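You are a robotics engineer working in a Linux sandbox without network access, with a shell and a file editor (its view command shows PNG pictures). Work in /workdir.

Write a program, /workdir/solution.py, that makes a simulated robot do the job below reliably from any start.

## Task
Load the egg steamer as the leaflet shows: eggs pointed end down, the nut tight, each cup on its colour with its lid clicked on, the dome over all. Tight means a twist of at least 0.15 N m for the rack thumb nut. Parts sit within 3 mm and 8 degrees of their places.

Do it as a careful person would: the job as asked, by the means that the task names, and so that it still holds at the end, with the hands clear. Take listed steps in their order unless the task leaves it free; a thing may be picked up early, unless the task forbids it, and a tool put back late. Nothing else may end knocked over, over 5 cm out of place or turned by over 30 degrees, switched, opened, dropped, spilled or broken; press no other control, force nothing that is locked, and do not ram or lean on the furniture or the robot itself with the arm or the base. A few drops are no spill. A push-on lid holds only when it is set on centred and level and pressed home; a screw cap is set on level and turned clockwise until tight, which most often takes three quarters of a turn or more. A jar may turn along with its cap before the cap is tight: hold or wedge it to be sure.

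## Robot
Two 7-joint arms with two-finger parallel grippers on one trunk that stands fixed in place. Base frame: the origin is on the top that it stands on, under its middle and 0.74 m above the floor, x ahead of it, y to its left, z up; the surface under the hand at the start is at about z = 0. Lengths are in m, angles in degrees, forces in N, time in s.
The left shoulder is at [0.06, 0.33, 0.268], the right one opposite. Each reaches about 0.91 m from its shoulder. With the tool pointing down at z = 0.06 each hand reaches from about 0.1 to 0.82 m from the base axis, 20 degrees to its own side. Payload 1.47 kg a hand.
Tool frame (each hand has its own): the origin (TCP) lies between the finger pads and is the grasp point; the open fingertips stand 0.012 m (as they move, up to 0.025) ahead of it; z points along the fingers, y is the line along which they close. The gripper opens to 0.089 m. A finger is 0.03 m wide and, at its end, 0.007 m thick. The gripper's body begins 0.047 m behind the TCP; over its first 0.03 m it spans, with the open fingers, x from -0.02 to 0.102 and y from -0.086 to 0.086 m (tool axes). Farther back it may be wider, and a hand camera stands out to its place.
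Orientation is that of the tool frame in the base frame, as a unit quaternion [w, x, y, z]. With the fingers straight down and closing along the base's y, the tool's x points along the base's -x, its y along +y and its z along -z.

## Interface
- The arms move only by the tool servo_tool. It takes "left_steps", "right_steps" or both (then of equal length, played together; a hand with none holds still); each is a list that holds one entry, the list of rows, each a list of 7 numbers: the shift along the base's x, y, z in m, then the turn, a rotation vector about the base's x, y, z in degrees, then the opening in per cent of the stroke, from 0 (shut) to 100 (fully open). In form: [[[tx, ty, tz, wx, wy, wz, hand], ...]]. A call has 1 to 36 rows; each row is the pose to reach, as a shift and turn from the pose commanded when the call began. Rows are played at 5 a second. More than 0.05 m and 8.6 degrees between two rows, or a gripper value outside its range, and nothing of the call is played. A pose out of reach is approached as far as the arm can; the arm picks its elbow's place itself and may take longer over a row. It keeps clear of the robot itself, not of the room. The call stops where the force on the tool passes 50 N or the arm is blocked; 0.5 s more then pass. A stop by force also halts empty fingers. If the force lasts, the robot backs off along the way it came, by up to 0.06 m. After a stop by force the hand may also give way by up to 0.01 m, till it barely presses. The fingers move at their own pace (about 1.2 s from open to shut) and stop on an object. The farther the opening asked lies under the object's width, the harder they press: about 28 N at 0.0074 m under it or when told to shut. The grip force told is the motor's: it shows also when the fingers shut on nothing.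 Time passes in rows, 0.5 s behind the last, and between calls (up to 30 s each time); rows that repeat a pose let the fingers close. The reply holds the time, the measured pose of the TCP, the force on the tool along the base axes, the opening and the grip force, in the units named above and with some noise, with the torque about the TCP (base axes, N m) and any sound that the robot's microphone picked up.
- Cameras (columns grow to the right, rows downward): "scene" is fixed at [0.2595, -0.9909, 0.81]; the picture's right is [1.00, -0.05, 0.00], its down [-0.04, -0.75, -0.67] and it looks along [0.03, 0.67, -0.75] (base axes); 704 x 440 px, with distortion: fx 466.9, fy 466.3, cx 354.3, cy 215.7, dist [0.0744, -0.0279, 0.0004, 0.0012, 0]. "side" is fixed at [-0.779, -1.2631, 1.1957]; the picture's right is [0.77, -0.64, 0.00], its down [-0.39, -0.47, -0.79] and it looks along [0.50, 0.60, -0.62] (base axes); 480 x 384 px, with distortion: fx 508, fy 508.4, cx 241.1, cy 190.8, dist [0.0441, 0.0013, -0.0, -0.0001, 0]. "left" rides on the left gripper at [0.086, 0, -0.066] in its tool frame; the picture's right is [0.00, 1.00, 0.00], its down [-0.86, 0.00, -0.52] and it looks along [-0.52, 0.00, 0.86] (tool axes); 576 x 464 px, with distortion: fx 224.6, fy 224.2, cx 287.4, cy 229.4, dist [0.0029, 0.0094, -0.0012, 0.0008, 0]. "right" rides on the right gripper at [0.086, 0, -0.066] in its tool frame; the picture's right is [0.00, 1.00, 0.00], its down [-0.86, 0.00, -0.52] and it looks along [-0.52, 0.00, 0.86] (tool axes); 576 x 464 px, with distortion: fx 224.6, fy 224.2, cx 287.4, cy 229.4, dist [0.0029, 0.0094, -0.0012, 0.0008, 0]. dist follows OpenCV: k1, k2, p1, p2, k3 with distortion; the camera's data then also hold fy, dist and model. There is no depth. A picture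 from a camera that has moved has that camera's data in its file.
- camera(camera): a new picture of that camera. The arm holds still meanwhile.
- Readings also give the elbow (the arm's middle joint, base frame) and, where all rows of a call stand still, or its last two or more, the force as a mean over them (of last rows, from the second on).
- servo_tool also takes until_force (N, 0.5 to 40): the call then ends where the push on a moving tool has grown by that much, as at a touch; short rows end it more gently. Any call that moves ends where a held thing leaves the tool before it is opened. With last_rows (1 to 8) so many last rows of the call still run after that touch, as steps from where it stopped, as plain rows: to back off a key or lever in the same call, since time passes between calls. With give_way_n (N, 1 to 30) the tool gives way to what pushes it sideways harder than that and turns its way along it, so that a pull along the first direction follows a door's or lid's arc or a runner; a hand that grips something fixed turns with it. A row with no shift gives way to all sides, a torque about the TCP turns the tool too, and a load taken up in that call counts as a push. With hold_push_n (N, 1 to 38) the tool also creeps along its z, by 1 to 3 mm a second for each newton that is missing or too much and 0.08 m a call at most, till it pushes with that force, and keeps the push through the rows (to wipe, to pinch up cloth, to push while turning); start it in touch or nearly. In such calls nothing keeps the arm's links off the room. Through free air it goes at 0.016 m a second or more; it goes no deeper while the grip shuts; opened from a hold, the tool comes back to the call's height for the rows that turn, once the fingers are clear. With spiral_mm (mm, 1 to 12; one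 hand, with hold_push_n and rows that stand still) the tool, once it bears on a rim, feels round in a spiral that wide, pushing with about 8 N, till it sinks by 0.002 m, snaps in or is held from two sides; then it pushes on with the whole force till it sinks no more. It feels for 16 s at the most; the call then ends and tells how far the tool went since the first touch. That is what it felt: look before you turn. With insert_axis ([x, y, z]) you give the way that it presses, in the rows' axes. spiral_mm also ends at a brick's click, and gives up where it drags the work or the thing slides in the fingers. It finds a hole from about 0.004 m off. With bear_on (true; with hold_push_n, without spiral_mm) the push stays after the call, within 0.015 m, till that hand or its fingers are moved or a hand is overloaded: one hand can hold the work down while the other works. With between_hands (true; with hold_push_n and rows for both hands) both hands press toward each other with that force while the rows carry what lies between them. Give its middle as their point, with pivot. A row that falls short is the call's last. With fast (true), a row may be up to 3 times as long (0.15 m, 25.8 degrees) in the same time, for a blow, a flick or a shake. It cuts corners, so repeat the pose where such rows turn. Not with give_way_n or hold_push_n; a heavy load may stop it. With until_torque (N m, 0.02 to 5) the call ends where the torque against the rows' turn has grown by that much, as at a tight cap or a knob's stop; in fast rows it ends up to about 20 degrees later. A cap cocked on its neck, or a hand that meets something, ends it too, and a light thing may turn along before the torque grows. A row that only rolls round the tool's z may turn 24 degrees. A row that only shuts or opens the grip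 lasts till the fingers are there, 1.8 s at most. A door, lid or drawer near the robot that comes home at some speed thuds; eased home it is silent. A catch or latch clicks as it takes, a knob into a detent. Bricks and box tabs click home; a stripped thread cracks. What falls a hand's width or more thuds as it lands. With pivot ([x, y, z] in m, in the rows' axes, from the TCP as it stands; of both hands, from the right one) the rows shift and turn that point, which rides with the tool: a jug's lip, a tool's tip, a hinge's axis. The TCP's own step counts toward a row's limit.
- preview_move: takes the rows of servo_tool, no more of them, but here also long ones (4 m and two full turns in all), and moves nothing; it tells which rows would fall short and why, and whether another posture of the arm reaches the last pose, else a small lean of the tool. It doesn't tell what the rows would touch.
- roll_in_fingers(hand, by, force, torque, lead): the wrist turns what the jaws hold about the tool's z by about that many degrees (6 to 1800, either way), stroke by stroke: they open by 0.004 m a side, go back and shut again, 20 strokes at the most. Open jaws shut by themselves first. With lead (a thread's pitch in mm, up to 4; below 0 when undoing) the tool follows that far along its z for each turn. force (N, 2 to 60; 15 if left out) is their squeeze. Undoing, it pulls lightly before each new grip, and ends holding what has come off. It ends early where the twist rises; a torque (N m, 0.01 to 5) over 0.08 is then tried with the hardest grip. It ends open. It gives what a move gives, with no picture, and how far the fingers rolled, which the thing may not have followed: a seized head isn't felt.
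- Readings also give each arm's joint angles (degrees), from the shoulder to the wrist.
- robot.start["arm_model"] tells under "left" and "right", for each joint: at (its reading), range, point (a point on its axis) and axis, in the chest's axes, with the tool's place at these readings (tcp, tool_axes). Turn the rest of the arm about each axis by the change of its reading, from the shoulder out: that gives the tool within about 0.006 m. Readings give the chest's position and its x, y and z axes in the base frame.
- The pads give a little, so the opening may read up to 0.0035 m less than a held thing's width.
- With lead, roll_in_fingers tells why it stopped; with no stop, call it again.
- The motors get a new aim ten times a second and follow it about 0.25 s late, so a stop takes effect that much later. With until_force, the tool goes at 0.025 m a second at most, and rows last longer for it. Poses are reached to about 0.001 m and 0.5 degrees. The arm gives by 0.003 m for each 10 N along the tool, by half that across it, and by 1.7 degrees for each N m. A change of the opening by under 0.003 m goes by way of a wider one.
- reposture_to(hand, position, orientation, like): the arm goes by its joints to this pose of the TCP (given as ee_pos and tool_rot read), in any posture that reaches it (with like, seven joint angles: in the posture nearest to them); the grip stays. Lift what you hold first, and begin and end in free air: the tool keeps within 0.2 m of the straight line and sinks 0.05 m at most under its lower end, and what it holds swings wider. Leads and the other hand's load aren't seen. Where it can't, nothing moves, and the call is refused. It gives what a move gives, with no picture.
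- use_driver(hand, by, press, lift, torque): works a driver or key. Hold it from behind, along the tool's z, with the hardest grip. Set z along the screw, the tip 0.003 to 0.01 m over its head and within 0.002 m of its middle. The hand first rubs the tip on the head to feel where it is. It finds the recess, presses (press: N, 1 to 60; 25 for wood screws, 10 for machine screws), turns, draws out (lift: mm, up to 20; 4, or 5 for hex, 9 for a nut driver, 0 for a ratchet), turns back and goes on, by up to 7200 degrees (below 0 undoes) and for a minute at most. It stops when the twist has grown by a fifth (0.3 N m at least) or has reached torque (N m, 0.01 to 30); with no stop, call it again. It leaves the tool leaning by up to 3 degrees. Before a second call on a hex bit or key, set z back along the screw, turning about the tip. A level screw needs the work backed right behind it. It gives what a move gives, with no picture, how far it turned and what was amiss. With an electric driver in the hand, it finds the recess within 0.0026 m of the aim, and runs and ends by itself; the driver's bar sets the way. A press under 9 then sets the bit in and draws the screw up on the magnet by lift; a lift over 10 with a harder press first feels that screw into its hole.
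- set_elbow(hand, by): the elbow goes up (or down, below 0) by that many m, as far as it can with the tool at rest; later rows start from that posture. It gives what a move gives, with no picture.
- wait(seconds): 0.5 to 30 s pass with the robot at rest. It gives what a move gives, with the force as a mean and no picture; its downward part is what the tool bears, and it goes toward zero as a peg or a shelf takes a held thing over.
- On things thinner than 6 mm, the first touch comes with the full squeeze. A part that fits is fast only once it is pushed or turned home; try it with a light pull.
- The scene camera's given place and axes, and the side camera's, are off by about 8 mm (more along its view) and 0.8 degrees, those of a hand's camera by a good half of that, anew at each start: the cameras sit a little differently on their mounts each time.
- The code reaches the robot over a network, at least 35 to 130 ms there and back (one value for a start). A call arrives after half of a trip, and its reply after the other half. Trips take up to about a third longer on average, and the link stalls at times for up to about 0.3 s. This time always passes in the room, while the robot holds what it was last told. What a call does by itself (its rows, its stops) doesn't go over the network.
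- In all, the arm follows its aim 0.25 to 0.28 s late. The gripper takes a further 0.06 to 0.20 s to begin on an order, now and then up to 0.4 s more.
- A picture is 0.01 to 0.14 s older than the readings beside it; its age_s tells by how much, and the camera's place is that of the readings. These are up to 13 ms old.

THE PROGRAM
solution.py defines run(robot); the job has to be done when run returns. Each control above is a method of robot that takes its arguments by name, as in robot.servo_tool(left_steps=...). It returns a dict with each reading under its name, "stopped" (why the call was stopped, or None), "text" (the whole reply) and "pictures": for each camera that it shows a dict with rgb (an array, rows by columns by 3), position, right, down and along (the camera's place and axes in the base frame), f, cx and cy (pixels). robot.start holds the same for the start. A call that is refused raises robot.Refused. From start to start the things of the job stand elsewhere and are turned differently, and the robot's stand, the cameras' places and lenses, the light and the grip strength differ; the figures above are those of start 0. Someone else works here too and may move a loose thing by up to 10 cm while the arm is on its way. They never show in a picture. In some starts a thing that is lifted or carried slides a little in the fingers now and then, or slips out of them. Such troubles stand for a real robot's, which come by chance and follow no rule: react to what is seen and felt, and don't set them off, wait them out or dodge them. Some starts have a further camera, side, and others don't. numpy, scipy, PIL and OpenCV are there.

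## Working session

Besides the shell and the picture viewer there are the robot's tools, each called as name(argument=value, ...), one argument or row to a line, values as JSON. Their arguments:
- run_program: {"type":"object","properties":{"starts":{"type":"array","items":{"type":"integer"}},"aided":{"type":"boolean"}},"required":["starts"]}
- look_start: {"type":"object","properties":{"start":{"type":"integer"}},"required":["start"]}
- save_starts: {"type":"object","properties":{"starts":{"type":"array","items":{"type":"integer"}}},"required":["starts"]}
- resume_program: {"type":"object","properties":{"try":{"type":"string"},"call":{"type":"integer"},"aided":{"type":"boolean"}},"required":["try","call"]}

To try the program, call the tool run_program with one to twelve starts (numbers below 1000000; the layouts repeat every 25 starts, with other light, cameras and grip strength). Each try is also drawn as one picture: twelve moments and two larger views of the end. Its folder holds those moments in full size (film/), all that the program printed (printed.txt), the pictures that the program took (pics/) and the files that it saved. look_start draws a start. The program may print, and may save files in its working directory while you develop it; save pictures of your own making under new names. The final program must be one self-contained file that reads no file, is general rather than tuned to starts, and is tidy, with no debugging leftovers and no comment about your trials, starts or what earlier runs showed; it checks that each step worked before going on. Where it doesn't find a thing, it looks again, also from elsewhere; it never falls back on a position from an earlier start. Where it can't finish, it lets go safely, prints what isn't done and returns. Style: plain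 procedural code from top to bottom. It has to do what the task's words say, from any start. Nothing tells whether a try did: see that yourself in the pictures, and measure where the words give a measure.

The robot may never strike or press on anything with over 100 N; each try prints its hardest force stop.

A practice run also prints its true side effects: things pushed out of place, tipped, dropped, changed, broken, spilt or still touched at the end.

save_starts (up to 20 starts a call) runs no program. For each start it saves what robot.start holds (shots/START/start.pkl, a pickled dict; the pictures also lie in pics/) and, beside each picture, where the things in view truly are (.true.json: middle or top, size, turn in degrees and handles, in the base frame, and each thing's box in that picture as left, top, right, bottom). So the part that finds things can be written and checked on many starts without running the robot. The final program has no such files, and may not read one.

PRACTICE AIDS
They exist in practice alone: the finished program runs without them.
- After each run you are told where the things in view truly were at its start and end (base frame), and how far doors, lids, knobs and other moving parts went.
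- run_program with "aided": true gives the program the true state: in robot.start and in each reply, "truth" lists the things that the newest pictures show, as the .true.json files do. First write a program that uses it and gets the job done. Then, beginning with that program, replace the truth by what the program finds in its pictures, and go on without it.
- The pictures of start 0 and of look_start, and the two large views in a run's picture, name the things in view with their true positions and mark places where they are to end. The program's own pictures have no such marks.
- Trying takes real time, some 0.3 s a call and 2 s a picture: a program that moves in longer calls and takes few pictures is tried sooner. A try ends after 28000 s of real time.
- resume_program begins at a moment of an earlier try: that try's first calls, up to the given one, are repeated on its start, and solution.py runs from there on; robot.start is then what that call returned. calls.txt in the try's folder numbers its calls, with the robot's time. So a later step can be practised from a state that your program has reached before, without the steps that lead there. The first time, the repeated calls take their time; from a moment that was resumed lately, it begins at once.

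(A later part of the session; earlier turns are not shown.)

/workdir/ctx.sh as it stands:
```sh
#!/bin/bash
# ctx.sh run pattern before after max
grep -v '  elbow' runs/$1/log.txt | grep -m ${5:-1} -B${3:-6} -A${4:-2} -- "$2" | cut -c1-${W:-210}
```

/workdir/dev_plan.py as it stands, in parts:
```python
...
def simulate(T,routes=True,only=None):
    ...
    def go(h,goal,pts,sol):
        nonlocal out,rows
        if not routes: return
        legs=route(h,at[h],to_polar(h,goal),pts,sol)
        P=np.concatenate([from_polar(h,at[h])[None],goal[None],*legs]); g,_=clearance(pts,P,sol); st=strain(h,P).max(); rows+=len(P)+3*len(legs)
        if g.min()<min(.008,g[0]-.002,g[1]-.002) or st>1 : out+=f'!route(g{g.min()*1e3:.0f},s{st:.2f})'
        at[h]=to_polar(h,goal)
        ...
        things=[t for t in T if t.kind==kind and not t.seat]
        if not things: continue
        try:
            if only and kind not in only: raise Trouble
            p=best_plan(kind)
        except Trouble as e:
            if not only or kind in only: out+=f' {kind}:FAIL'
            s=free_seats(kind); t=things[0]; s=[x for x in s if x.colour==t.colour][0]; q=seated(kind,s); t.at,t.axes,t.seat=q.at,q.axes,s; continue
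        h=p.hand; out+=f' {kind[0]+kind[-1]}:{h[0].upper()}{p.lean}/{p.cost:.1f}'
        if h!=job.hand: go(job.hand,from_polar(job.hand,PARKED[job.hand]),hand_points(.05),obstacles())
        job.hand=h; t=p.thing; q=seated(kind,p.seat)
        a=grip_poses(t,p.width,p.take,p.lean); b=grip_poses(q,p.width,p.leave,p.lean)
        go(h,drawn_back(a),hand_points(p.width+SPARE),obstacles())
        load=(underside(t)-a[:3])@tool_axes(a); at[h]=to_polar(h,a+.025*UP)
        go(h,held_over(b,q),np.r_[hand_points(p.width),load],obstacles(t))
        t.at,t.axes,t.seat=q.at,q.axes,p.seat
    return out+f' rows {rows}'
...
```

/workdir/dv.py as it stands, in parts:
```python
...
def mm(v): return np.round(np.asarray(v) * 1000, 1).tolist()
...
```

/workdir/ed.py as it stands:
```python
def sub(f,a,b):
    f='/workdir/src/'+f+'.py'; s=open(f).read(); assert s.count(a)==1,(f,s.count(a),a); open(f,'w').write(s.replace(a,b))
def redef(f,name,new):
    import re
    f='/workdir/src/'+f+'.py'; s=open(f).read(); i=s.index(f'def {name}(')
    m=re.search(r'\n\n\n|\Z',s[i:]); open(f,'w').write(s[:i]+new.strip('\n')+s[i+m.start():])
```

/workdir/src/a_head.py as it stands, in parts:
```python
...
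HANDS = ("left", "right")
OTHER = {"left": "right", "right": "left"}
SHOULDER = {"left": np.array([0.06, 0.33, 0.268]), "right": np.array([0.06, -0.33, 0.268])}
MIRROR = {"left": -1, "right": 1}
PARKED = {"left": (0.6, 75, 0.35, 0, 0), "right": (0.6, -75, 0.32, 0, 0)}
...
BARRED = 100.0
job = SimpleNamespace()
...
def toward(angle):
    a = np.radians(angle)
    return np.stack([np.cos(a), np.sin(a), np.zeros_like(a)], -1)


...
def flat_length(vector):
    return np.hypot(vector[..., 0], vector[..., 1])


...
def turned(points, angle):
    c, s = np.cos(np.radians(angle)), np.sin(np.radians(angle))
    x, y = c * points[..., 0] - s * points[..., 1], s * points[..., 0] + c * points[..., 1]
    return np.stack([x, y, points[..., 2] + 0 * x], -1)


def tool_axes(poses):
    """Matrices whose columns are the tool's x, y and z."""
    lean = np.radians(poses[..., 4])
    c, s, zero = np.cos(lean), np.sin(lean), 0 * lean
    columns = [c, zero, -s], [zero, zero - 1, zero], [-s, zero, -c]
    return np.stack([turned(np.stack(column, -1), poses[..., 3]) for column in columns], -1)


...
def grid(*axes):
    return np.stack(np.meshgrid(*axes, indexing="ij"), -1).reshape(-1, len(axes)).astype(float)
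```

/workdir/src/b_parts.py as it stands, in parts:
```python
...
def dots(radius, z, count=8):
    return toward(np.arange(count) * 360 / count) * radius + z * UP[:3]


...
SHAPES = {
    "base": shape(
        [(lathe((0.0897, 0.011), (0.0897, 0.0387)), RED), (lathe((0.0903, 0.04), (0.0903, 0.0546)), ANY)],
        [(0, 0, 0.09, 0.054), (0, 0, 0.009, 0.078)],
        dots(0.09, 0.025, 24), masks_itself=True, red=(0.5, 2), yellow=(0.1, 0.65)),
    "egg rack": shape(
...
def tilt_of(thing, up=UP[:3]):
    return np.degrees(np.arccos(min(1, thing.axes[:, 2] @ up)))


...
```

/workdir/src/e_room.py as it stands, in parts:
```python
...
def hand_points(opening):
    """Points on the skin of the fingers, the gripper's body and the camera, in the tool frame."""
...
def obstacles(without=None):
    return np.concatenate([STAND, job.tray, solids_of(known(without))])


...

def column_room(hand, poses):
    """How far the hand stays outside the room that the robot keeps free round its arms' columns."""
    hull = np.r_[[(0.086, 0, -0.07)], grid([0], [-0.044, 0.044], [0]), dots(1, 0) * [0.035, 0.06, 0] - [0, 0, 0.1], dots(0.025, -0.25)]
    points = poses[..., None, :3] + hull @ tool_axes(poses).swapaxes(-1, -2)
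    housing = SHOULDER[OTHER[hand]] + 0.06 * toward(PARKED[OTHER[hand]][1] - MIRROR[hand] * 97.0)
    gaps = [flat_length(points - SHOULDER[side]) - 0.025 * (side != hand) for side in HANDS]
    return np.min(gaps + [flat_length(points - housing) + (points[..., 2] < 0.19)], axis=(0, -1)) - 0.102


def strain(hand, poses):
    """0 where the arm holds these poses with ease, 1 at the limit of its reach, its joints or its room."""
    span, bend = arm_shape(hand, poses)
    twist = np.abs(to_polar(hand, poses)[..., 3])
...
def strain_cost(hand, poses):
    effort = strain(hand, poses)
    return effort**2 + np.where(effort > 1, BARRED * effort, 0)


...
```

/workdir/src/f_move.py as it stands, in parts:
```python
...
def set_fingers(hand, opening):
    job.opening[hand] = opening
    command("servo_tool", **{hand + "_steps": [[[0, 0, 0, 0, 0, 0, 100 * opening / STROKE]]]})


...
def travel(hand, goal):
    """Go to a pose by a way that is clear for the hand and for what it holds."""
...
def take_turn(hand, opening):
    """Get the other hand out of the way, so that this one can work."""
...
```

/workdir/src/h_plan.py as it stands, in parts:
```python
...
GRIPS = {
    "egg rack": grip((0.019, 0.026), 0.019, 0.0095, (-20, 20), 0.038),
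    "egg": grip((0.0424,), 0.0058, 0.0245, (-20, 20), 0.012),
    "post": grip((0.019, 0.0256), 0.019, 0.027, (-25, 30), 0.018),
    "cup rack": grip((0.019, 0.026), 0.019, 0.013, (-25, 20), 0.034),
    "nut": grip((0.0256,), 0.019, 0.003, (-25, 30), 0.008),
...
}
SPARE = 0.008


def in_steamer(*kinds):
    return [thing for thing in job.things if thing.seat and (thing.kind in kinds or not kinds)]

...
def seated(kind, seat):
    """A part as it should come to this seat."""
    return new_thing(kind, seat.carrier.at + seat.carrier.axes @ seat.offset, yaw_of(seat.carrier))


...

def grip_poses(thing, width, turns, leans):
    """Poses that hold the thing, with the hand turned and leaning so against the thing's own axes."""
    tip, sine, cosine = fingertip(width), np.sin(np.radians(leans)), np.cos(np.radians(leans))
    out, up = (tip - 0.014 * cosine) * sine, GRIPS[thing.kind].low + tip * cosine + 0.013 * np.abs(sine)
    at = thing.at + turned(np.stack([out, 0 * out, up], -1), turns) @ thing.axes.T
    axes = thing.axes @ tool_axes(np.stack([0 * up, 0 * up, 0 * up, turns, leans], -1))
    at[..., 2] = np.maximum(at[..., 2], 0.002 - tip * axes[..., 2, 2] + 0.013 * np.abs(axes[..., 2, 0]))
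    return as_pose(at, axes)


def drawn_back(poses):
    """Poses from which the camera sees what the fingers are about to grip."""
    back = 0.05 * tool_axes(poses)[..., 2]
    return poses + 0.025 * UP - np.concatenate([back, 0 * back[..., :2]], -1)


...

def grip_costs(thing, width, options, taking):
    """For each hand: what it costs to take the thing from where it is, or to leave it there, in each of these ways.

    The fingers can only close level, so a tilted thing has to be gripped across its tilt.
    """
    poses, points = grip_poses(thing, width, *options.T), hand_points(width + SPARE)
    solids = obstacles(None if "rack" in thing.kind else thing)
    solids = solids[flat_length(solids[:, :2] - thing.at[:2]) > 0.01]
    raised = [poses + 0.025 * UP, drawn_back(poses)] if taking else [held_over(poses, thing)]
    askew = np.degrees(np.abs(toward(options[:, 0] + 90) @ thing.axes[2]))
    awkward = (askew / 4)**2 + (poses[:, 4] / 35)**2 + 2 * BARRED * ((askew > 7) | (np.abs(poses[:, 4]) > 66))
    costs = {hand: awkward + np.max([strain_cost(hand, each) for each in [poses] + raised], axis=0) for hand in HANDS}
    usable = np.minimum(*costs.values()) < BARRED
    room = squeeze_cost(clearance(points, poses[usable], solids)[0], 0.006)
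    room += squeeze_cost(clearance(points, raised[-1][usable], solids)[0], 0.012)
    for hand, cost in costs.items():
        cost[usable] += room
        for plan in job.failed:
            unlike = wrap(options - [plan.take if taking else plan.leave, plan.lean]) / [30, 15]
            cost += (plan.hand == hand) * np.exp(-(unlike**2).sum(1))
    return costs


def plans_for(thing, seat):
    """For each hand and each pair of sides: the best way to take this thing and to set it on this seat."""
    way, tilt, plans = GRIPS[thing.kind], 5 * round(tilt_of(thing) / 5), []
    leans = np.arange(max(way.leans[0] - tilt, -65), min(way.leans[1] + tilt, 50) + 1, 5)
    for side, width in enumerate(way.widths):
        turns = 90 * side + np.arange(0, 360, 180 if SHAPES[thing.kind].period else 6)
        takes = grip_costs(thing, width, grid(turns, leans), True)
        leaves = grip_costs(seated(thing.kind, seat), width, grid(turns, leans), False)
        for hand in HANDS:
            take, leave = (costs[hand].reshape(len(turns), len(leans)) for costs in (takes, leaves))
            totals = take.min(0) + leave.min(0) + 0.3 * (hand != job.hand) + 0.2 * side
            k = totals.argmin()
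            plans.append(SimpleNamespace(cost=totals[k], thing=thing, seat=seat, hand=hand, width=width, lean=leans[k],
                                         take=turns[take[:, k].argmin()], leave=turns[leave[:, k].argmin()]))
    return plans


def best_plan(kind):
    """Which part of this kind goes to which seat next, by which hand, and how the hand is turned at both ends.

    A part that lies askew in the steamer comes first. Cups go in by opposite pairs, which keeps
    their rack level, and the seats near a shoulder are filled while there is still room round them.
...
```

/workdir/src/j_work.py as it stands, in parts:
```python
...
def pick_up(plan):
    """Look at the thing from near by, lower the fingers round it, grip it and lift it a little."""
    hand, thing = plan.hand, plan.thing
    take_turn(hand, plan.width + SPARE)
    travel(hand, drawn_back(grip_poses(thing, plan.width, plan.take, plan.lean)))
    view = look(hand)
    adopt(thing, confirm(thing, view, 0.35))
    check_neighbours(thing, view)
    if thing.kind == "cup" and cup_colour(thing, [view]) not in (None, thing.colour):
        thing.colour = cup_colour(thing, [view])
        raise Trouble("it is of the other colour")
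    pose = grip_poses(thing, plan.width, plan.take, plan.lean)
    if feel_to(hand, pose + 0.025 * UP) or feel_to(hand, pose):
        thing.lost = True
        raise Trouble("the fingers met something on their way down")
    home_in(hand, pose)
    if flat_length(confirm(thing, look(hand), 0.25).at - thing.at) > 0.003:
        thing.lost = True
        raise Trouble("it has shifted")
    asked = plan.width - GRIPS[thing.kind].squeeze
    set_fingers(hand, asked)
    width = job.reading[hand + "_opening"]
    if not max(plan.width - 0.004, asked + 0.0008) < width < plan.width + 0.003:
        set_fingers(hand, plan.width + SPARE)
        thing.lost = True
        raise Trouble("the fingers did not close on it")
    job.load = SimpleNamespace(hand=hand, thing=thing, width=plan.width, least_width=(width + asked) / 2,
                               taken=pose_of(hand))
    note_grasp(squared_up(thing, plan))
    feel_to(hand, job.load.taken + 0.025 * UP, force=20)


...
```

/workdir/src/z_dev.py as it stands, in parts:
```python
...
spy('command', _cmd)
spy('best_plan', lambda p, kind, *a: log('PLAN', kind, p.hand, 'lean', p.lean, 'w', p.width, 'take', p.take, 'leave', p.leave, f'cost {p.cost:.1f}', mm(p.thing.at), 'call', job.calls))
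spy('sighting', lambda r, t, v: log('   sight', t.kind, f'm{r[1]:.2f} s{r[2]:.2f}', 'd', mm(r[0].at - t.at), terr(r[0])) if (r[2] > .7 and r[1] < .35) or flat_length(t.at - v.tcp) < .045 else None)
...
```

```bash
cd /workdir && export OMP_NUM_THREADS=1 && python3 - <<'E'
from ed import *
redef('e_room','column_room','''
def column_room(hand, poses):
    """How far the hand stays outside the room that the robot keeps free round its arms' columns."""
    axes = tool_axes(poses).swapaxes(-1, -2)
    hull = np.r_[[(0.086, 0, -0.07)], dots(1, 0) * [0.035, 0.06, 0] - [0, 0, 0.1], dots(0.025, -0.25)]
    body, fingers = (poses[..., None, :3] + points @ axes for points in (hull, grid([0], [-0.044, 0.044], [0])))
    housing = SHOULDER[OTHER[hand]] + 0.06 * toward(PARKED[OTHER[hand]][1] - MIRROR[hand] * 97.0)
    gaps = [flat_length(body - SHOULDER[hand]) - 0.102, flat_length(body - SHOULDER[OTHER[hand]]) - 0.127,
            flat_length(body - housing) - 0.102 + (body[..., 2] < 0.19)]
    gaps += [flat_length(fingers - shoulder - [0.012, 0, 0]) - 0.094 for shoulder in SHOULDER.values()]
    return np.concatenate(gaps, -1).min(-1)
''')
sub('e_room','return effort**2 + np.where(effort > 1, BARRED * effort, 0)','return np.where(effort > 1, BARRED * effort, effort**2 + effort**12)')
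sub('h_plan','''SPARE = 0.008
''','''SPARE = 0.008
# Where there is little room, these parts are gripped so far off their middles. They slide as the fingers close.
SLIDERS = ("nut", "cup", "lid")
OFFSETS = np.array([(0, 0, 0), (0.007, 0, 0), (0.007, 0.012, 0), (0.007, -0.012, 0)])
''')
sub('h_plan','def grip_poses(thing, width, turns, leans):','def grip_poses(thing, width, turns, leans, offset=0):')
sub('h_plan','np.stack([out, 0 * out, up], -1), turns)','np.stack([out, 0 * out, up], -1) + offset, turns)')
sub('h_plan','def grip_costs(thing, width, options, taking):','def grip_costs(thing, width, options, offset, taking):')
sub('h_plan','poses, points = grip_poses(thing, width, *options.T), hand_points(width + SPARE)','poses, points = grip_poses(thing, width, *options.T, offset), hand_points(opening_for(width, offset))')
sub('h_plan','def drawn_back(poses):','''def opening_for(width, offset):
    return width + SPARE + 2 * abs(offset[1])


def drawn_back(poses):''')
redef('h_plan','plans_for','''
def plans_for(thing, seat):
    """For each hand and each kind of hold: the best way to take this thing and to set it on this seat."""
    way, tilt, plans = GRIPS[thing.kind], 5 * round(tilt_of(thing) / 5), []
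    leans = np.arange(max(way.leans[0] - tilt, -65), min(way.leans[1] + tilt, 50) + 1, 5)
    for offset in OFFSETS if thing.kind in SLIDERS else OFFSETS[:1]:
        for side, width in enumerate(way.widths):
            turns = 90 * side + np.arange(0, 360, 180 if SHAPES[thing.kind].period else 6)
            takes = grip_costs(thing, width, grid(turns, leans), offset, True)
            leaves = grip_costs(seated(thing.kind, seat), width, grid(turns, leans), offset * [1, 0, 0], False)
            for hand in HANDS:
                take, leave = (costs[hand].reshape(len(turns), len(leans)) for costs in (takes, leaves))
                totals = take.min(0) + leave.min(0) + 0.3 * (hand != job.hand) + 0.2 * side + 60 * np.abs(offset).sum()
                k = totals.argmin()
                plans.append(SimpleNamespace(
                    cost=totals[k], thing=thing, seat=seat, hand=hand, width=width, offset=offset, lean=leans[k],
                    take=turns[take[:, k].argmin()], leave=turns[leave[:, k].argmin()]))
        if min(plan.cost for plan in plans) < 2:
            break
    return plans
''')
sub('j_work','''    take_turn(hand, plan.width + SPARE)
    travel(hand, drawn_back(grip_poses(thing, plan.width, plan.take, plan.lean)))''','''    take_turn(hand, opening_for(plan.width, plan.offset))
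    travel(hand, drawn_back(grip_poses(thing, plan.width, plan.take, plan.lean, plan.offset)))''')
sub('j_work','    pose = grip_poses(thing, plan.width, plan.take, plan.lean)\n','    pose = grip_poses(thing, plan.width, plan.take, plan.lean, plan.offset)\n')
sub('j_work','''        set_fingers(hand, plan.width + SPARE)
        thing.lost = True''','''        set_fingers(hand, opening_for(plan.width, plan.offset))
        thing.lost = True''')
sub('z_dev',"'take', p.take,","'off', mm(p.offset[:2]), 'take', p.take,")
s=open('dev_plan.py').read()
s=s.replace("a=grip_poses(t,p.width,p.take,p.lean); b=grip_poses(q,p.width,p.leave,p.lean)","a=grip_poses(t,p.width,p.take,p.lean,p.offset); b=grip_poses(q,p.width,p.leave,p.lean,p.offset*[1,0,0])")
s=s.replace("go(h,drawn_back(a),hand_points(p.width+SPARE),obstacles())","go(h,drawn_back(a),hand_points(opening_for(p.width,p.offset)),obstacles()); t.at=t.at+turned(p.offset*[0,1,0],p.take)")
s=s.replace("{p.lean}/{p.cost:.1f}'","{p.lean}/{p.cost:.1f}'+('*o' if p.offset[0] else '')+('s' if p.offset[1] else '')")
open('dev_plan.py','w').write(s)
E
(python3 dev_plan.py 0 0 1 2 3 4 5 6 7 8 9 10 11 12 > tmp/p1.txt & python3 dev_plan.py 0 13 14 15 16 17 18 19 20 21 22 23 24 > tmp/p2.txt; wait); cat tmp/p1.txt tmp/p2.txt | sed 's/ eg:[LR]-\?[0-9]*\/0\.[0-9]//g'
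```

```text
0  ek:L5/0.1 pt:L15/2.8 ck:L10/1.2 nt:L10/0.4 cp:R10/0.5 cp:R20/1.0 cp:R30/1.8 cp:R20/3.9*os ld:R10/0.2 ld:R10/0.2 ld:R10/0.3 ld:R15/0.4 de:R0/0.0 rows 0 9s
1  ek:L5/0.3 pt:R5/0.4 ck:R-10/1.1 nt:L20/1.3 cp:R10/0.5 cp:R15/0.4 cp:R20/0.8 cp:R-5/0.7 ld:R10/0.2 ld:R10/0.2 ld:R10/0.3 ld:R15/0.4 de:R0/0.0 rows 0 7s
2  ek:L10/0.5 pt:R5/0.7 ck:R0/0.9 nt:R5/0.3 cp:R10/0.2 cp:R15/0.4 cp:R15/0.5 cp:R30/2.1 ld:R10/0.2 ld:R10/0.2 ld:R10/0.2 ld:R15/0.5 de:R0/0.0 rows 0 8s
3  ek:R10/0.9 pt:R10/0.4 ck:R0/1.0 nt:L25/1.6 cp:R10/0.8 cp:R25/1.8 cp:R20/0.9 cp:R5/0.9 ld:R10/0.4 ld:R10/0.2 ld:R10/0.2 ld:R10/0.3 de:R0/0.0 rows 0 8s
4  ek:L0/0.4 pt:R0/0.2 ck:R0/0.8 nt:R5/0.4 cp:R10/0.2 cp:R10/0.2 cp:R10/0.2 cp:R15/0.5 ld:R5/0.1 ld:R10/0.2 ld:R10/0.2 ld:R10/0.3 de:R0/0.0 rows 0 7s
5  ek:L10/0.4 pt:R5/0.3 ck:R-5/0.9 nt:R20/1.3 cp:R10/0.2 cp:R20/0.8 cp:R10/0.2 cp:R10/0.2 ld:R5/0.2 ld:R10/0.2 ld:R10/0.2 ld:R10/0.3 de:R0/0.0 rows 0 7s
6  ek:L0/0.5 pt:R5/0.1 ck:R0/0.8 nt:R15/0.8 cp:R10/0.2 cp:R15/0.5 cp:R25/1.7 cp:R20/2.6*o ld:R5/0.1 ld:R5/0.1 ld:R10/0.2 ld:R10/0.3 de:R0/0.0 rows 0 8s
7  ek:R10/0.6 pt:R5/0.6 ck:R0/0.9 nt:R5/0.1 cp:R10/0.2 cp:R10/0.3 cp:R5/1.0 cp:R25/1.4 ld:R10/0.2 ld:R10/0.2 ld:R10/0.2 ld:R10/0.3 de:R0/0.0 rows 0 7s
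8  ek:R15/0.8 pt:R10/1.3 ck:R5/1.0 nt:L25/1.5 cp:R15/0.9 cp:R15/0.7 cp:R15/0.8 cp:R25/1.9 ld:R10/0.4 ld:R10/0.2 ld:R10/0.3 ld:R10/0.3 de:R0/0.0 rows 0 7s
9  ek:R15/0.8 pt:R10/0.6 ck:R5/0.9 nt:R20/1.0 cp:R20/0.7 cp:R20/0.8 cp:R15/0.5 cp:R25/1.3 ld:R10/0.5 ld:R10/0.3 ld:R10/0.3 ld:R10/0.3 de:R0/0.0 rows 0 6s
10  ek:L5/0.2 pt:L10/0.4 ck:L10/1.1 nt:L15/0.6 cp:R-5/0.9 cp:R20/1.0 cp:R5/0.5 cp:R20/1.0 ld:R5/0.1 ld:R10/0.2 ld:R10/0.3 ld:R15/0.5 de:R0/0.0 rows 0 8s
11  ek:L5/0.1 pt:R20/1.5 ck:L5/1.4 nt:L25/1.2 cp:R10/0.5 cp:R15/0.5 cp:R10/0.2 cp:R20/0.9 ld:R5/0.0 ld:R10/0.2 ld:R10/0.3 ld:R10/0.3 de:R0/0.0 rows 0 8s
12  ek:L0/0.3 pt:R10/0.5 ck:R0/0.8 nt:R10/0.2 cp:R10/0.2 cp:R25/1.6 cp:R15/0.6 cp:R25/1.7 ld:R10/0.2 ld:R10/0.2 ld:R10/0.3 ld:R10/0.3 de:R0/0.0 rows 0 7s
13  ek:R10/0.6 pt:R5/0.7 ck:R0/0.8 nt:R15/0.5 cp:R10/0.2 cp:R15/0.4 cp:R10/0.3 cp:R25/1.4 ld:R5/0.1 ld:R10/0.2 ld:R10/0.3 ld:R10/0.3 de:R0/0.0 rows 0 7s
14  ek:R10/0.5 pt:R5/0.5 ck:R0/0.8 nt:R20/0.9 cp:R15/0.6 cp:R-20/0.8 cp:R10/0.2 cp:R20/1.1 ld:R5/0.0 ld:R10/0.2 ld:R10/0.2 ld:R10/0.3 de:R0/0.0 rows 0 7s
15  ek:L10/0.3 pt:L15/2.2 ck:L10/1.1 nt:L10/0.3 cp:R25/1.6 cp:R25/1.5 cp:R10/0.2 cp:R25/1.2 ld:R5/0.0 ld:R10/0.2 ld:R10/0.3 ld:R10/0.3 de:R0/0.0 rows 0 7s
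16  ek:L5/0.0 pt:L5/0.2 ck:L5/1.1 nt:L25/1.2 cp:R10/0.5 cp:R15/0.7 cp:R10/0.4 cp:R20/1.2 ld:R10/0.2 ld:R10/0.2 ld:R10/0.3 ld:R10/0.3 de:R0/0.0 rows 0 8s
17  ek:R5/0.4 pt:R15/1.2 ck:R-5/1.0 nt:R5/0.0 cp:R10/0.2 cp:R10/0.2 cp:R10/0.2 cp:R15/0.7 ld:R0/0.0 ld:R10/0.2 ld:R10/0.2 ld:R10/0.3 de:R0/0.0 rows 0 7s
18  ek:L0/0.6 pt:R15/0.7 ck:R0/0.9 nt:R15/0.5 cp:R10/0.2 cp:R25/1.5 cp:R10/0.3 cp:R15/0.5 ld:R5/0.1 ld:R10/0.2 ld:R10/0.2 ld:R10/0.3 de:R0/0.0 rows 0 7s
19  ek:R5/0.4 pt:R0/0.4 ck:R-5/1.1 nt:L25/1.6 cp:R10/0.5 cp:R15/0.6 cp:R10/0.2 cp:R20/0.8 ld:R10/0.2 ld:R10/0.2 ld:R10/0.3 ld:R10/0.3 de:R0/0.0 rows 0 7s
20  ek:L0/0.4 pt:R5/0.5 ck:R-10/1.0 nt:R20/1.0 cp:R10/0.2 cp:R20/0.8 cp:R10/0.2 cp:R20/1.0 ld:R5/0.0 ld:R10/0.2 ld:R10/0.2 ld:R20/1.0 de:R0/0.0 rows 0 8s
21  ek:L5/0.1 pt:L20/1.4 ck:L10/1.1 nt:L10/0.2 cp:R10/0.5 cp:R-20/1.0 cp:R10/0.2 cp:R15/0.6 ld:R5/0.2 ld:R10/0.3 ld:R10/0.3 ld:R15/0.6 de:R0/0.0 rows 0 8s
22  ek:L5/0.4 pt:R5/0.1 ck:R-5/0.9 nt:R15/0.6 cp:R10/0.2 cp:R15/0.5 cp:R10/0.2 cp:R25/1.3 ld:R5/0.0 ld:R10/0.2 ld:R10/0.2 ld:R10/0.3 de:R0/0.0 rows 0 7s
23  ek:R10/0.5 pt:R-5/0.3 ck:R-5/0.9 nt:R5/0.0 cp:R10/0.2 cp:R20/1.1 cp:R10/0.2 cp:R20/1.9*o de:R0/0.0 rows 0 6s
24  ek:L10/0.2 eg:L20/1.0 pt:L20/0.9 ck:L10/1.1 nt:L20/1.1 cp:R10/0.5 cp:R25/2.1*o cp:R10/0.2 cp:R20/0.9 ld:R5/0.1 ld:R10/0.3 ld:R20/1.0 ld:R20/1.1 de:R0/0.0 rows 0 8s
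```

```bash
cd /workdir && cat runs/022_start10/printed.txt; W=200 ./ctx.sh 022_start10 "insert lid False" 14 42 1; for r in runs/022_*; do grep -H "insert nut False" $r/log.txt; done
```

```text
lid: it is not where it was seen last
lid: it does not go into its seat
The steamer is loaded.
1205    servo_tool right [0.4031, -0.1954, 0.157] [2.2, -2.0, 8.9]  ['heard: snap']
1205    insert lid True [3.0, 0.1, -3.9] heard: snap
1206    fingers 0.061 0.0614 0.3
1210 PLAN lid right lean 15 w 0.053 take 306 leave 132 cost 0.5 [167.1, -479.1, 0.0] call 463
1217 look 89 pick_up right call 466
1217    sight lid m0.86 s1.00 d [0.1, -0.1, 0.0] 
1225 look 90 pick_up right call 472
1225    sight lid m0.75 s1.00 d [-0.9, 1.0, 0.0] 
1227    fingers 0.047 0.0533 13.2
1242 look 91 set_down right call 477
1242    held lid m0.48 d [0.1, -0.2, 0.5] tilt0.2 
1242    track 8 m0.79 s0.53 [0.2, 0.2, 0.0] y-0.3 terr[0.3, -0.2, 0.0] tilt0 yaw0.2
1242    tier 10 m0.87 s0.75 tilt0.3 terr[0.4, -0.2, -0.1] tilt0 yaw0.6
1242    fit cup m0.89 s0.75 [391.5, -124.5, 112.3] terr[0.5, 0.5, 0.3] tilt0
1252    insert lid False [1.1, 0.6, -8.0] 
1257 look 92 set_down right call 484
1257    held lid m0.35 d [1.2, 1.4, -8.5] tilt10.0 
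1257    track 8 m0.82 s0.53 [0.1, -0.1, 0.0] y0.0 terr[0.4, -0.2, 0.0] tilt0 yaw0.2
1257    tier 10 m0.90 s0.76 tilt0.4 terr[0.3, 0.3, -0.1] tilt0 yaw0.4
1257    fit cup m0.90 s0.76 [389.9, -124.1, 112.5] terr[0.9, -0.1, 0.5] tilt0
1269    insert lid False [0.3, -0.0, -9.0] 
1274 look 93 set_down right call 493
1274    held lid m0.29 d [1.1, 1.3, -9.7] tilt9.3 
1274    track 8 m0.76 s0.53 [-0.2, -0.1, 0.0] y-0.1 terr[0.2, -0.3, 0.0] tilt0 yaw0.1
1274    tier 10 m0.89 s0.72 tilt0.1 terr[0.2, -0.7, -0.0] tilt0 yaw0.1
1274    fit cup m0.90 s0.72 [388.1, -122.6, 112.2] terr[0.1, -0.6, 0.2] tilt0
1286    insert lid False [-0.7, -0.2, -9.7] 
1289 !! set_down Trouble it does not go into its seat
1306    servo_tool right [0.1683, -0.4805, 0.0256] [-0.2, -0.2, 0.3] TOUCH []
1307    fingers 0.061 0.0609 0.0
1311 look 94 look_at right call 507
1318 look 95 look_at right call 510
1333 look 96 look_at right call 516
1333 askew lid 3 5 m0.88 tilt0 [169.3, -482.8, 0.0] 
1355 look 97 look_at right call 522
1355    track 8 m0.81 s0.57 [0.1, 0.2, 0.0] y0.7 terr[0.3, -0.1, 0.0] tilt0 yaw0.9
1355    tier 10 m0.78 s1.00 tilt0.1 terr[1.1, -0.7, 0.3] tilt0 yaw0.3
1355 panel -80.50000000000001 terr[0.3, -0.2, 0.0] tilt0 yaw0.5
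1355 PLAN lid right lean 15 w 0.053 take 354 leave 180 cost 0.8 [169.3, -482.8, 0.0] call 522
1368 look 98 pick_up right call 527
1368    sight lid m0.84 s1.00 d [0.1, -0.3, 0.0] 
1373 look 99 pick_up right call 530
1373    sight lid m0.71 s0.97 d [-1.4, 0.5, 0.0] 
1375    fingers 0.047 0.0537 13.0
1390 look 100 set_down right call 535
1390    held lid m0.59 d [0.1, -0.3, 0.7] tilt0.7 
1390    track 8 m0.72 s0.52 [-0.0, 0.0, 0.0] y-0.5 terr[0.3, -0.1, 0.0] tilt0 yaw0.0
1390    tier 10 m0.88 s1.00 tilt0.2 terr[0.3, -0.5, -0.0] tilt0 yaw0.1
1390    fit cup m0.89 s0.78 [388.8, -122.7, 112.3] terr[0.8, 0.3, 0.3] tilt0
1400    servo_tool right [0.3907, -0.1171, 0.1578] [2.0, 1.9, 8.4]  ['heard: snap']
1400    insert lid True [2.4, 3.8, -3.8] heard: snap
1402    fingers 0.061 0.0608 0.0
1405 PLAN dome right lean 0 w 0.0316 take 0 leave 24 cost 0.0 [488.5, -386.0, 0.0] call 542
1410 look 101 pick_up right call 544
1410    sight dome m0.72 s1.00 d [-0.6, -0.6, 0.0] terr[-0.1, -0.6, 0.0] tilt0
1418 look 102 pick_up right call 550
1418    sight dome m0.72 s0.94 d [-0.9, 0.3, 0.0] terr[-1.0, -0.3, 0.0] tilt0
runs/022_start0/log.txt:780    insert nut False [1.3, 0.8, 9.5] 
runs/022_start0/log.txt:810    insert nut False [2.7, -1.5, 9.5] 
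```

```bash
cd /workdir && for r in 022_start0 022_start15; do echo == $r; W=200 ./ctx.sh $r "PLAN post" 0 50 1 | grep -v "track\|look\|fingers"; done
```

```text
== 022_start0
492 PLAN post left lean 15 w 0.019 take 180 leave 0 cost 2.5 [122.2, 199.4, 0.0] call 204
507    reposture_to right [0.2137, -0.91, 0.3196] [0.3, -0.5, 0.9]  []
525    sight post m0.80 s1.00 d [-0.4, 0.1, 0.0] terr[-1.2, -0.5, 0.0] tilt0 yaw0.3
532    sight post m0.83 s0.91 d [-0.3, 0.2, 0.0] terr[-1.5, -0.4, 0.0] tilt0 yaw-0.0
547    held post m0.51 d [0.9, -7.4, -0.5] tilt10.3 terr[0.6, -7.8, 3.6] tilt0 yaw0.2
554    servo_tool left [0.3206, -0.2147, 0.1375] [0.0, -0.4, 0.0] TOUCH []
556    servo_tool left [0.3217, -0.216, 0.1374] [-0.3, -0.4, 1.5] TOUCH []
573    servo_tool left [0.3239, -0.215, 0.1373] [0.2, -1.8, 8.3]  ['left hand out of reach, approached as far as the arm can: row 3 (row 3: the arm is stretched; short by 0.0 m and 0.0 degrees)', 'the
573    insert post False [3.1, 0.3, 22.2] 
574    servo_tool left [0.3232, -0.2142, 0.1374] [0.4, -1.0, 2.2]  ['left hand out of reach, approached as far as the arm can: row 2 (row 2: the arm is stretched; short by 0.005 m and 0.0 degrees)']
574 !! play Trouble the arm fell short of its aim
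590    servo_tool left [0.1223, 0.1945, 0.0586] [0.3, 0.0, 0.4] TOUCH []
620 askew post 3 5 m0.79 tilt0 [120.4, 197.7, 0.0] terr[-0.6, -0.3, 0.0] tilt0 yaw1.0
620 PLAN post left lean 30 w 0.0256 take 270 leave 90 cost 2.9 [120.4, 197.7, 0.0] call 251
638    sight post m0.80 s1.00 d [-0.3, -0.5, 0.0] terr[-0.9, -0.8, 0.0] tilt0 yaw0.3
646    sight post m0.82 s0.88 d [-0.0, -0.1, 0.0] terr[-0.9, -0.9, 0.0] tilt0 yaw0.0
661    held post m0.76 d [-0.0, -0.1, 0.4] tilt0.2 terr[-1.4, -0.5, 1.0] tilt0 yaw0.8
671    servo_tool left [0.3266, -0.2086, 0.1148] [-1.5, -0.2, 1.4] TOUCH []
671    insert post True [0.1, -0.8, 0.6] 
676    fit post m0.59 s0.94 [319.8, -210.1, 59.8] terr[-1.2, -1.1, -0.2] tilt0 yaw0.7
676    on_seat post True [0.8, -0.1, -0.2] tilt0.6 terr[-1.2, -1.1, -0.2] tilt0 yaw0.7
676    on_seat post True [0.8, -0.1, -0.2] tilt0.6 terr[-1.2, -1.1, -0.2] tilt0 yaw0.7
676 PLAN cup rack left lean 10 w 0.026 take 270 leave 270 cost 1.2 [359.4, 268.3, 0.0] call 276
686    sight cup rack m0.73 s0.96 d [-0.4, -0.7, 0.0] terr[-1.1, -0.4, 0.0] tilt0 yaw0.5
692    sight cup rack m0.79 s0.79 d [-0.1, 0.4, 0.0] terr[-1.1, -0.0, 0.0] tilt0 yaw0.2
710    held cup rack m0.90 d [-0.9, -0.3, 0.3] tilt0.2 terr[-0.6, 0.0, 0.3] tilt0 yaw-0.3
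721    servo_tool left [0.3187, -0.2102, 0.1478] [-0.1, 1.2, 0.0] TOUCH []
721    insert cup rack True [-0.8, 0.1, 0.2] 
== 022_start15
523 PLAN post right lean 25 w 0.019 take 180 leave 180 cost 1.8 [171.2, 262.3, 0.0] call 209
529    sight post m0.81 s1.00 d [0.3, -0.5, 0.0] terr[0.5, 0.9, 0.0] tilt0 yaw-1.4
534    sight post m0.84 s0.96 d [-0.4, 0.3, 0.0] terr[0.1, 1.1, 0.0] tilt0 yaw-1.3
547    held post m0.76 d [-1.6, 6.7, -0.6] tilt9.8 terr[-1.4, 6.1, 2.6] tilt0 yaw0.0
554    servo_tool right [0.3473, -0.1583, 0.1372] [-0.2, 0.7, 1.0] TOUCH []
556    servo_tool right [0.3467, -0.1585, 0.1374] [-0.8, -0.1, 0.0] TOUCH []
560    servo_tool right [0.3464, -0.1562, 0.1226] [0.0, -1.2, 0.7]  ['the right tool went since the first touch: [-0.0002, 0.0019, -0.0145]', 'stopped in row 3 (right hand): it sank and bears again, o
560    insert post False [-0.3, 2.9, 6.8] 
563    held post m0.76 d [-0.3, -0.8, 0.4] tilt0.5 terr[-0.3, -1.0, 4.2] tilt10 yaw0.8
568    servo_tool right [0.3474, -0.1588, 0.1373] [0.2, 0.6, 0.0] TOUCH []
570    servo_tool right [0.3463, -0.1593, 0.1372] [0.0, -0.3, 1.6] TOUCH []
575    servo_tool right [0.3452, -0.1564, 0.1233] [-0.5, -0.1, 0.2]  ['the right tool went since the first touch: [-0.0014, 0.0024, -0.0138]', 'stopped in row 3 (right hand): it sank and bears again, 
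575    insert post False [-1.8, 2.8, 7.8] 
581    held post m0.78 d [0.4, -0.1, -0.3] tilt0.3 terr[0.5, -0.7, 3.5] tilt9 yaw0.6
586    servo_tool right [0.3471, -0.1585, 0.137] [-0.7, 0.1, -0.5] TOUCH []
588    servo_tool right [0.3469, -0.1593, 0.1372] [0.2, 1.2, 0.7] TOUCH []
593    servo_tool right [0.3451, -0.1564, 0.1226] [0.6, -0.9, 1.7]  ['the right tool went since the first touch: [-0.002, 0.002, -0.0143]', 'stopped in row 3 (right hand): it sank and bears again, or 
593    insert post False [-1.7, 2.4, 6.8] 
596 !! set_down Trouble it does not go into its seat
609    servo_tool right [0.1734, 0.2587, 0.0595] [0.4, -0.7, -1.0] TOUCH []
631    reposture_to right [0.2158, -0.9081, 0.3195] [0.4, -0.6, -0.4]  []
663 askew post 3 5 m0.78 tilt0 [170.4, 263.6, 0.0] terr[-0.6, 0.6, 0.0] tilt0 yaw0.2
680 panel -74.5 terr[0.6, 1.3, 0.0] tilt0 yaw0.5
680 PLAN post left lean 20 w 0.019 take 180 leave 0 cost 2.3 [170.4, 263.6, 0.0] call 269
689    sight post m0.79 s1.00 d [-0.1, 0.7, 0.0] terr[-0.7, 1.4, 0.0] tilt0 yaw-0.6
694    sight post m0.82 s0.89 d [-0.7, -0.5, 0.0] terr[-1.4, 0.9, 0.0] tilt0 yaw-0.1
709    held post m0.71 d [0.1, 0.2, 0.8] tilt0.3 terr[-0.4, 1.2, 0.2] tilt0 yaw-0.1
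718    servo_tool left [0.3507, -0.1713, 0.1152] [0.2, 0.1, 0.9] TOUCH []
718    insert post True [0.4, 0.3, 0.8] 
```

```bash
cd /workdir && W=250 ./ctx.sh 022_start0 "PLAN nut" 0 62 1 | grep -v "track\|look\|fingers"
```

```text
726 PLAN nut left lean 15 w 0.0256 take 318 leave 114 cost 0.4 [202.9, 198.7, 0.0] call 297
735    sight nut m0.92 s1.00 d [-0.1, -0.4, 0.0] terr[-0.3, -0.7, 0.0] tilt0
740    sight nut m0.86 s0.92 d [-0.0, 0.4, 0.0] terr[-0.3, -0.3, 0.0] tilt0
754    held nut m0.86 d [1.1, 0.8, 3.8] tilt5.0 terr[2.0, 1.5, 3.2] tilt3
754    tier 2 m0.84 s0.94 tilt0.5 terr[-1.2, -0.7, 0.1] tilt0 yaw-0.2
762    servo_tool left [0.3223, -0.208, 0.171] [-0.4, 0.4, 0.5] TOUCH []
763    servo_tool left [0.322, -0.2072, 0.1711] [0.8, -0.3, 1.1] TOUCH []
780    servo_tool left [0.3234, -0.2075, 0.1706] [1.1, 0.9, 8.5]  ['the left tool went since the first touch: [0.0006, 0.0004, -0.0002]']
780    insert nut False [1.3, 0.8, 9.5] 
785    held nut m0.79 d [-0.1, -0.1, -0.3] tilt0.3 terr[2.0, 1.1, 1.8] tilt2
785    tier 2 m0.85 s0.95 tilt0.1 terr[-0.9, -0.4, 0.1] tilt0 yaw0.2
790    servo_tool left [0.3233, -0.2081, 0.1711] [-0.7, -0.7, 0.4] TOUCH []
792    servo_tool left [0.3245, -0.2091, 0.1711] [-0.2, 0.5, -0.9] TOUCH []
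810    servo_tool left [0.3254, -0.2095, 0.1709] [-0.3, -0.2, 7.4]  ['the left tool went since the first touch: [0.0006, 0.0001, -0.0001]']
810    insert nut False [2.7, -1.5, 9.5] 
814    held nut m0.84 d [-0.1, -0.1, -0.2] tilt0.1 terr[1.7, 0.8, 1.4] tilt2
814    tier 2 m0.83 s0.95 tilt0.1 terr[-0.4, -1.0, 0.1] tilt0 yaw0.3
822    servo_tool left [0.3234, -0.2074, 0.171] [1.2, 0.0, 0.7] TOUCH []
824    servo_tool left [0.3235, -0.2078, 0.171] [0.0, -0.6, 0.7] TOUCH []
837    servo_tool left [0.3264, -0.2054, 0.1626] [0.1, 0.8, 0.3]  ['the left tool went since the first touch: [0.003, 0.0027, -0.0081]', 'stopped in row 3 (left hand): it sank and bears again, or is held from two sides; the commanded pose is now the 
837    insert nut True [3.2, 2.1, 1.0] 
842    tier 3 m0.87 s1.00 tilt0.1 terr[-1.3, -0.3, -0.0] tilt0 yaw0.3
842    fit nut m0.93 s1.00 [319.2, -209.4, 134.0] terr[-0.8, -0.4, -0.0] tilt0
842    on_seat nut True [0.1, 0.4, -0.0] tilt0.4 terr[-0.8, -0.4, -0.0] tilt0
842    on_seat nut True [0.1, 0.4, -0.0] tilt0.4 terr[-0.8, -0.4, -0.0] tilt0
851    tier 3 m0.78 s1.00 tilt0.1 terr[-1.6, 0.2, 0.0] tilt0 yaw0.3
1029    tier 3 m0.65 s1.00 tilt0.1 terr[-0.7, -0.2, 0.1] tilt0 yaw0.2
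1029    fit nut m0.88 s1.00 [319.6, -209.3, 127.4] terr[-0.4, -0.3, -0.6] tilt0
1029    on_seat nut True [0.2, 0.3, -6.7] tilt0.0 terr[-0.4, -0.3, -0.6] tilt0
1029 PLAN cup right lean 10 w 0.0455 take 324 leave 90 cost 0.5 [235.9, -449.2, 0.0] call 346
1050    reposture_to left [0.2143, 0.9088, 0.3506] [0.0, -0.4, 1.1]  []
1058    sight cup m0.75 s1.00 d [-0.5, 0.5, 0.0] terr[-0.6, 0.3, 0.0] tilt0
1067    sight cup m0.86 s0.88 d [-0.5, 0.2, 0.0] terr[-1.1, 0.5, 0.0] tilt0
1083    held cup m0.76 d [-0.4, -0.1, -0.2] tilt0.9 terr[-0.0, -0.0, -0.3] tilt0
1083    tier 3 m0.77 s1.00 tilt0.2 terr[-0.1, 0.3, 0.1] tilt0 yaw0.2
1090    servo_tool right [0.2896, -0.2461, 0.1471] [0.7, 0.3, 1.9] TOUCH []
1090    insert cup True [-0.4, 0.6, -1.1] 
```

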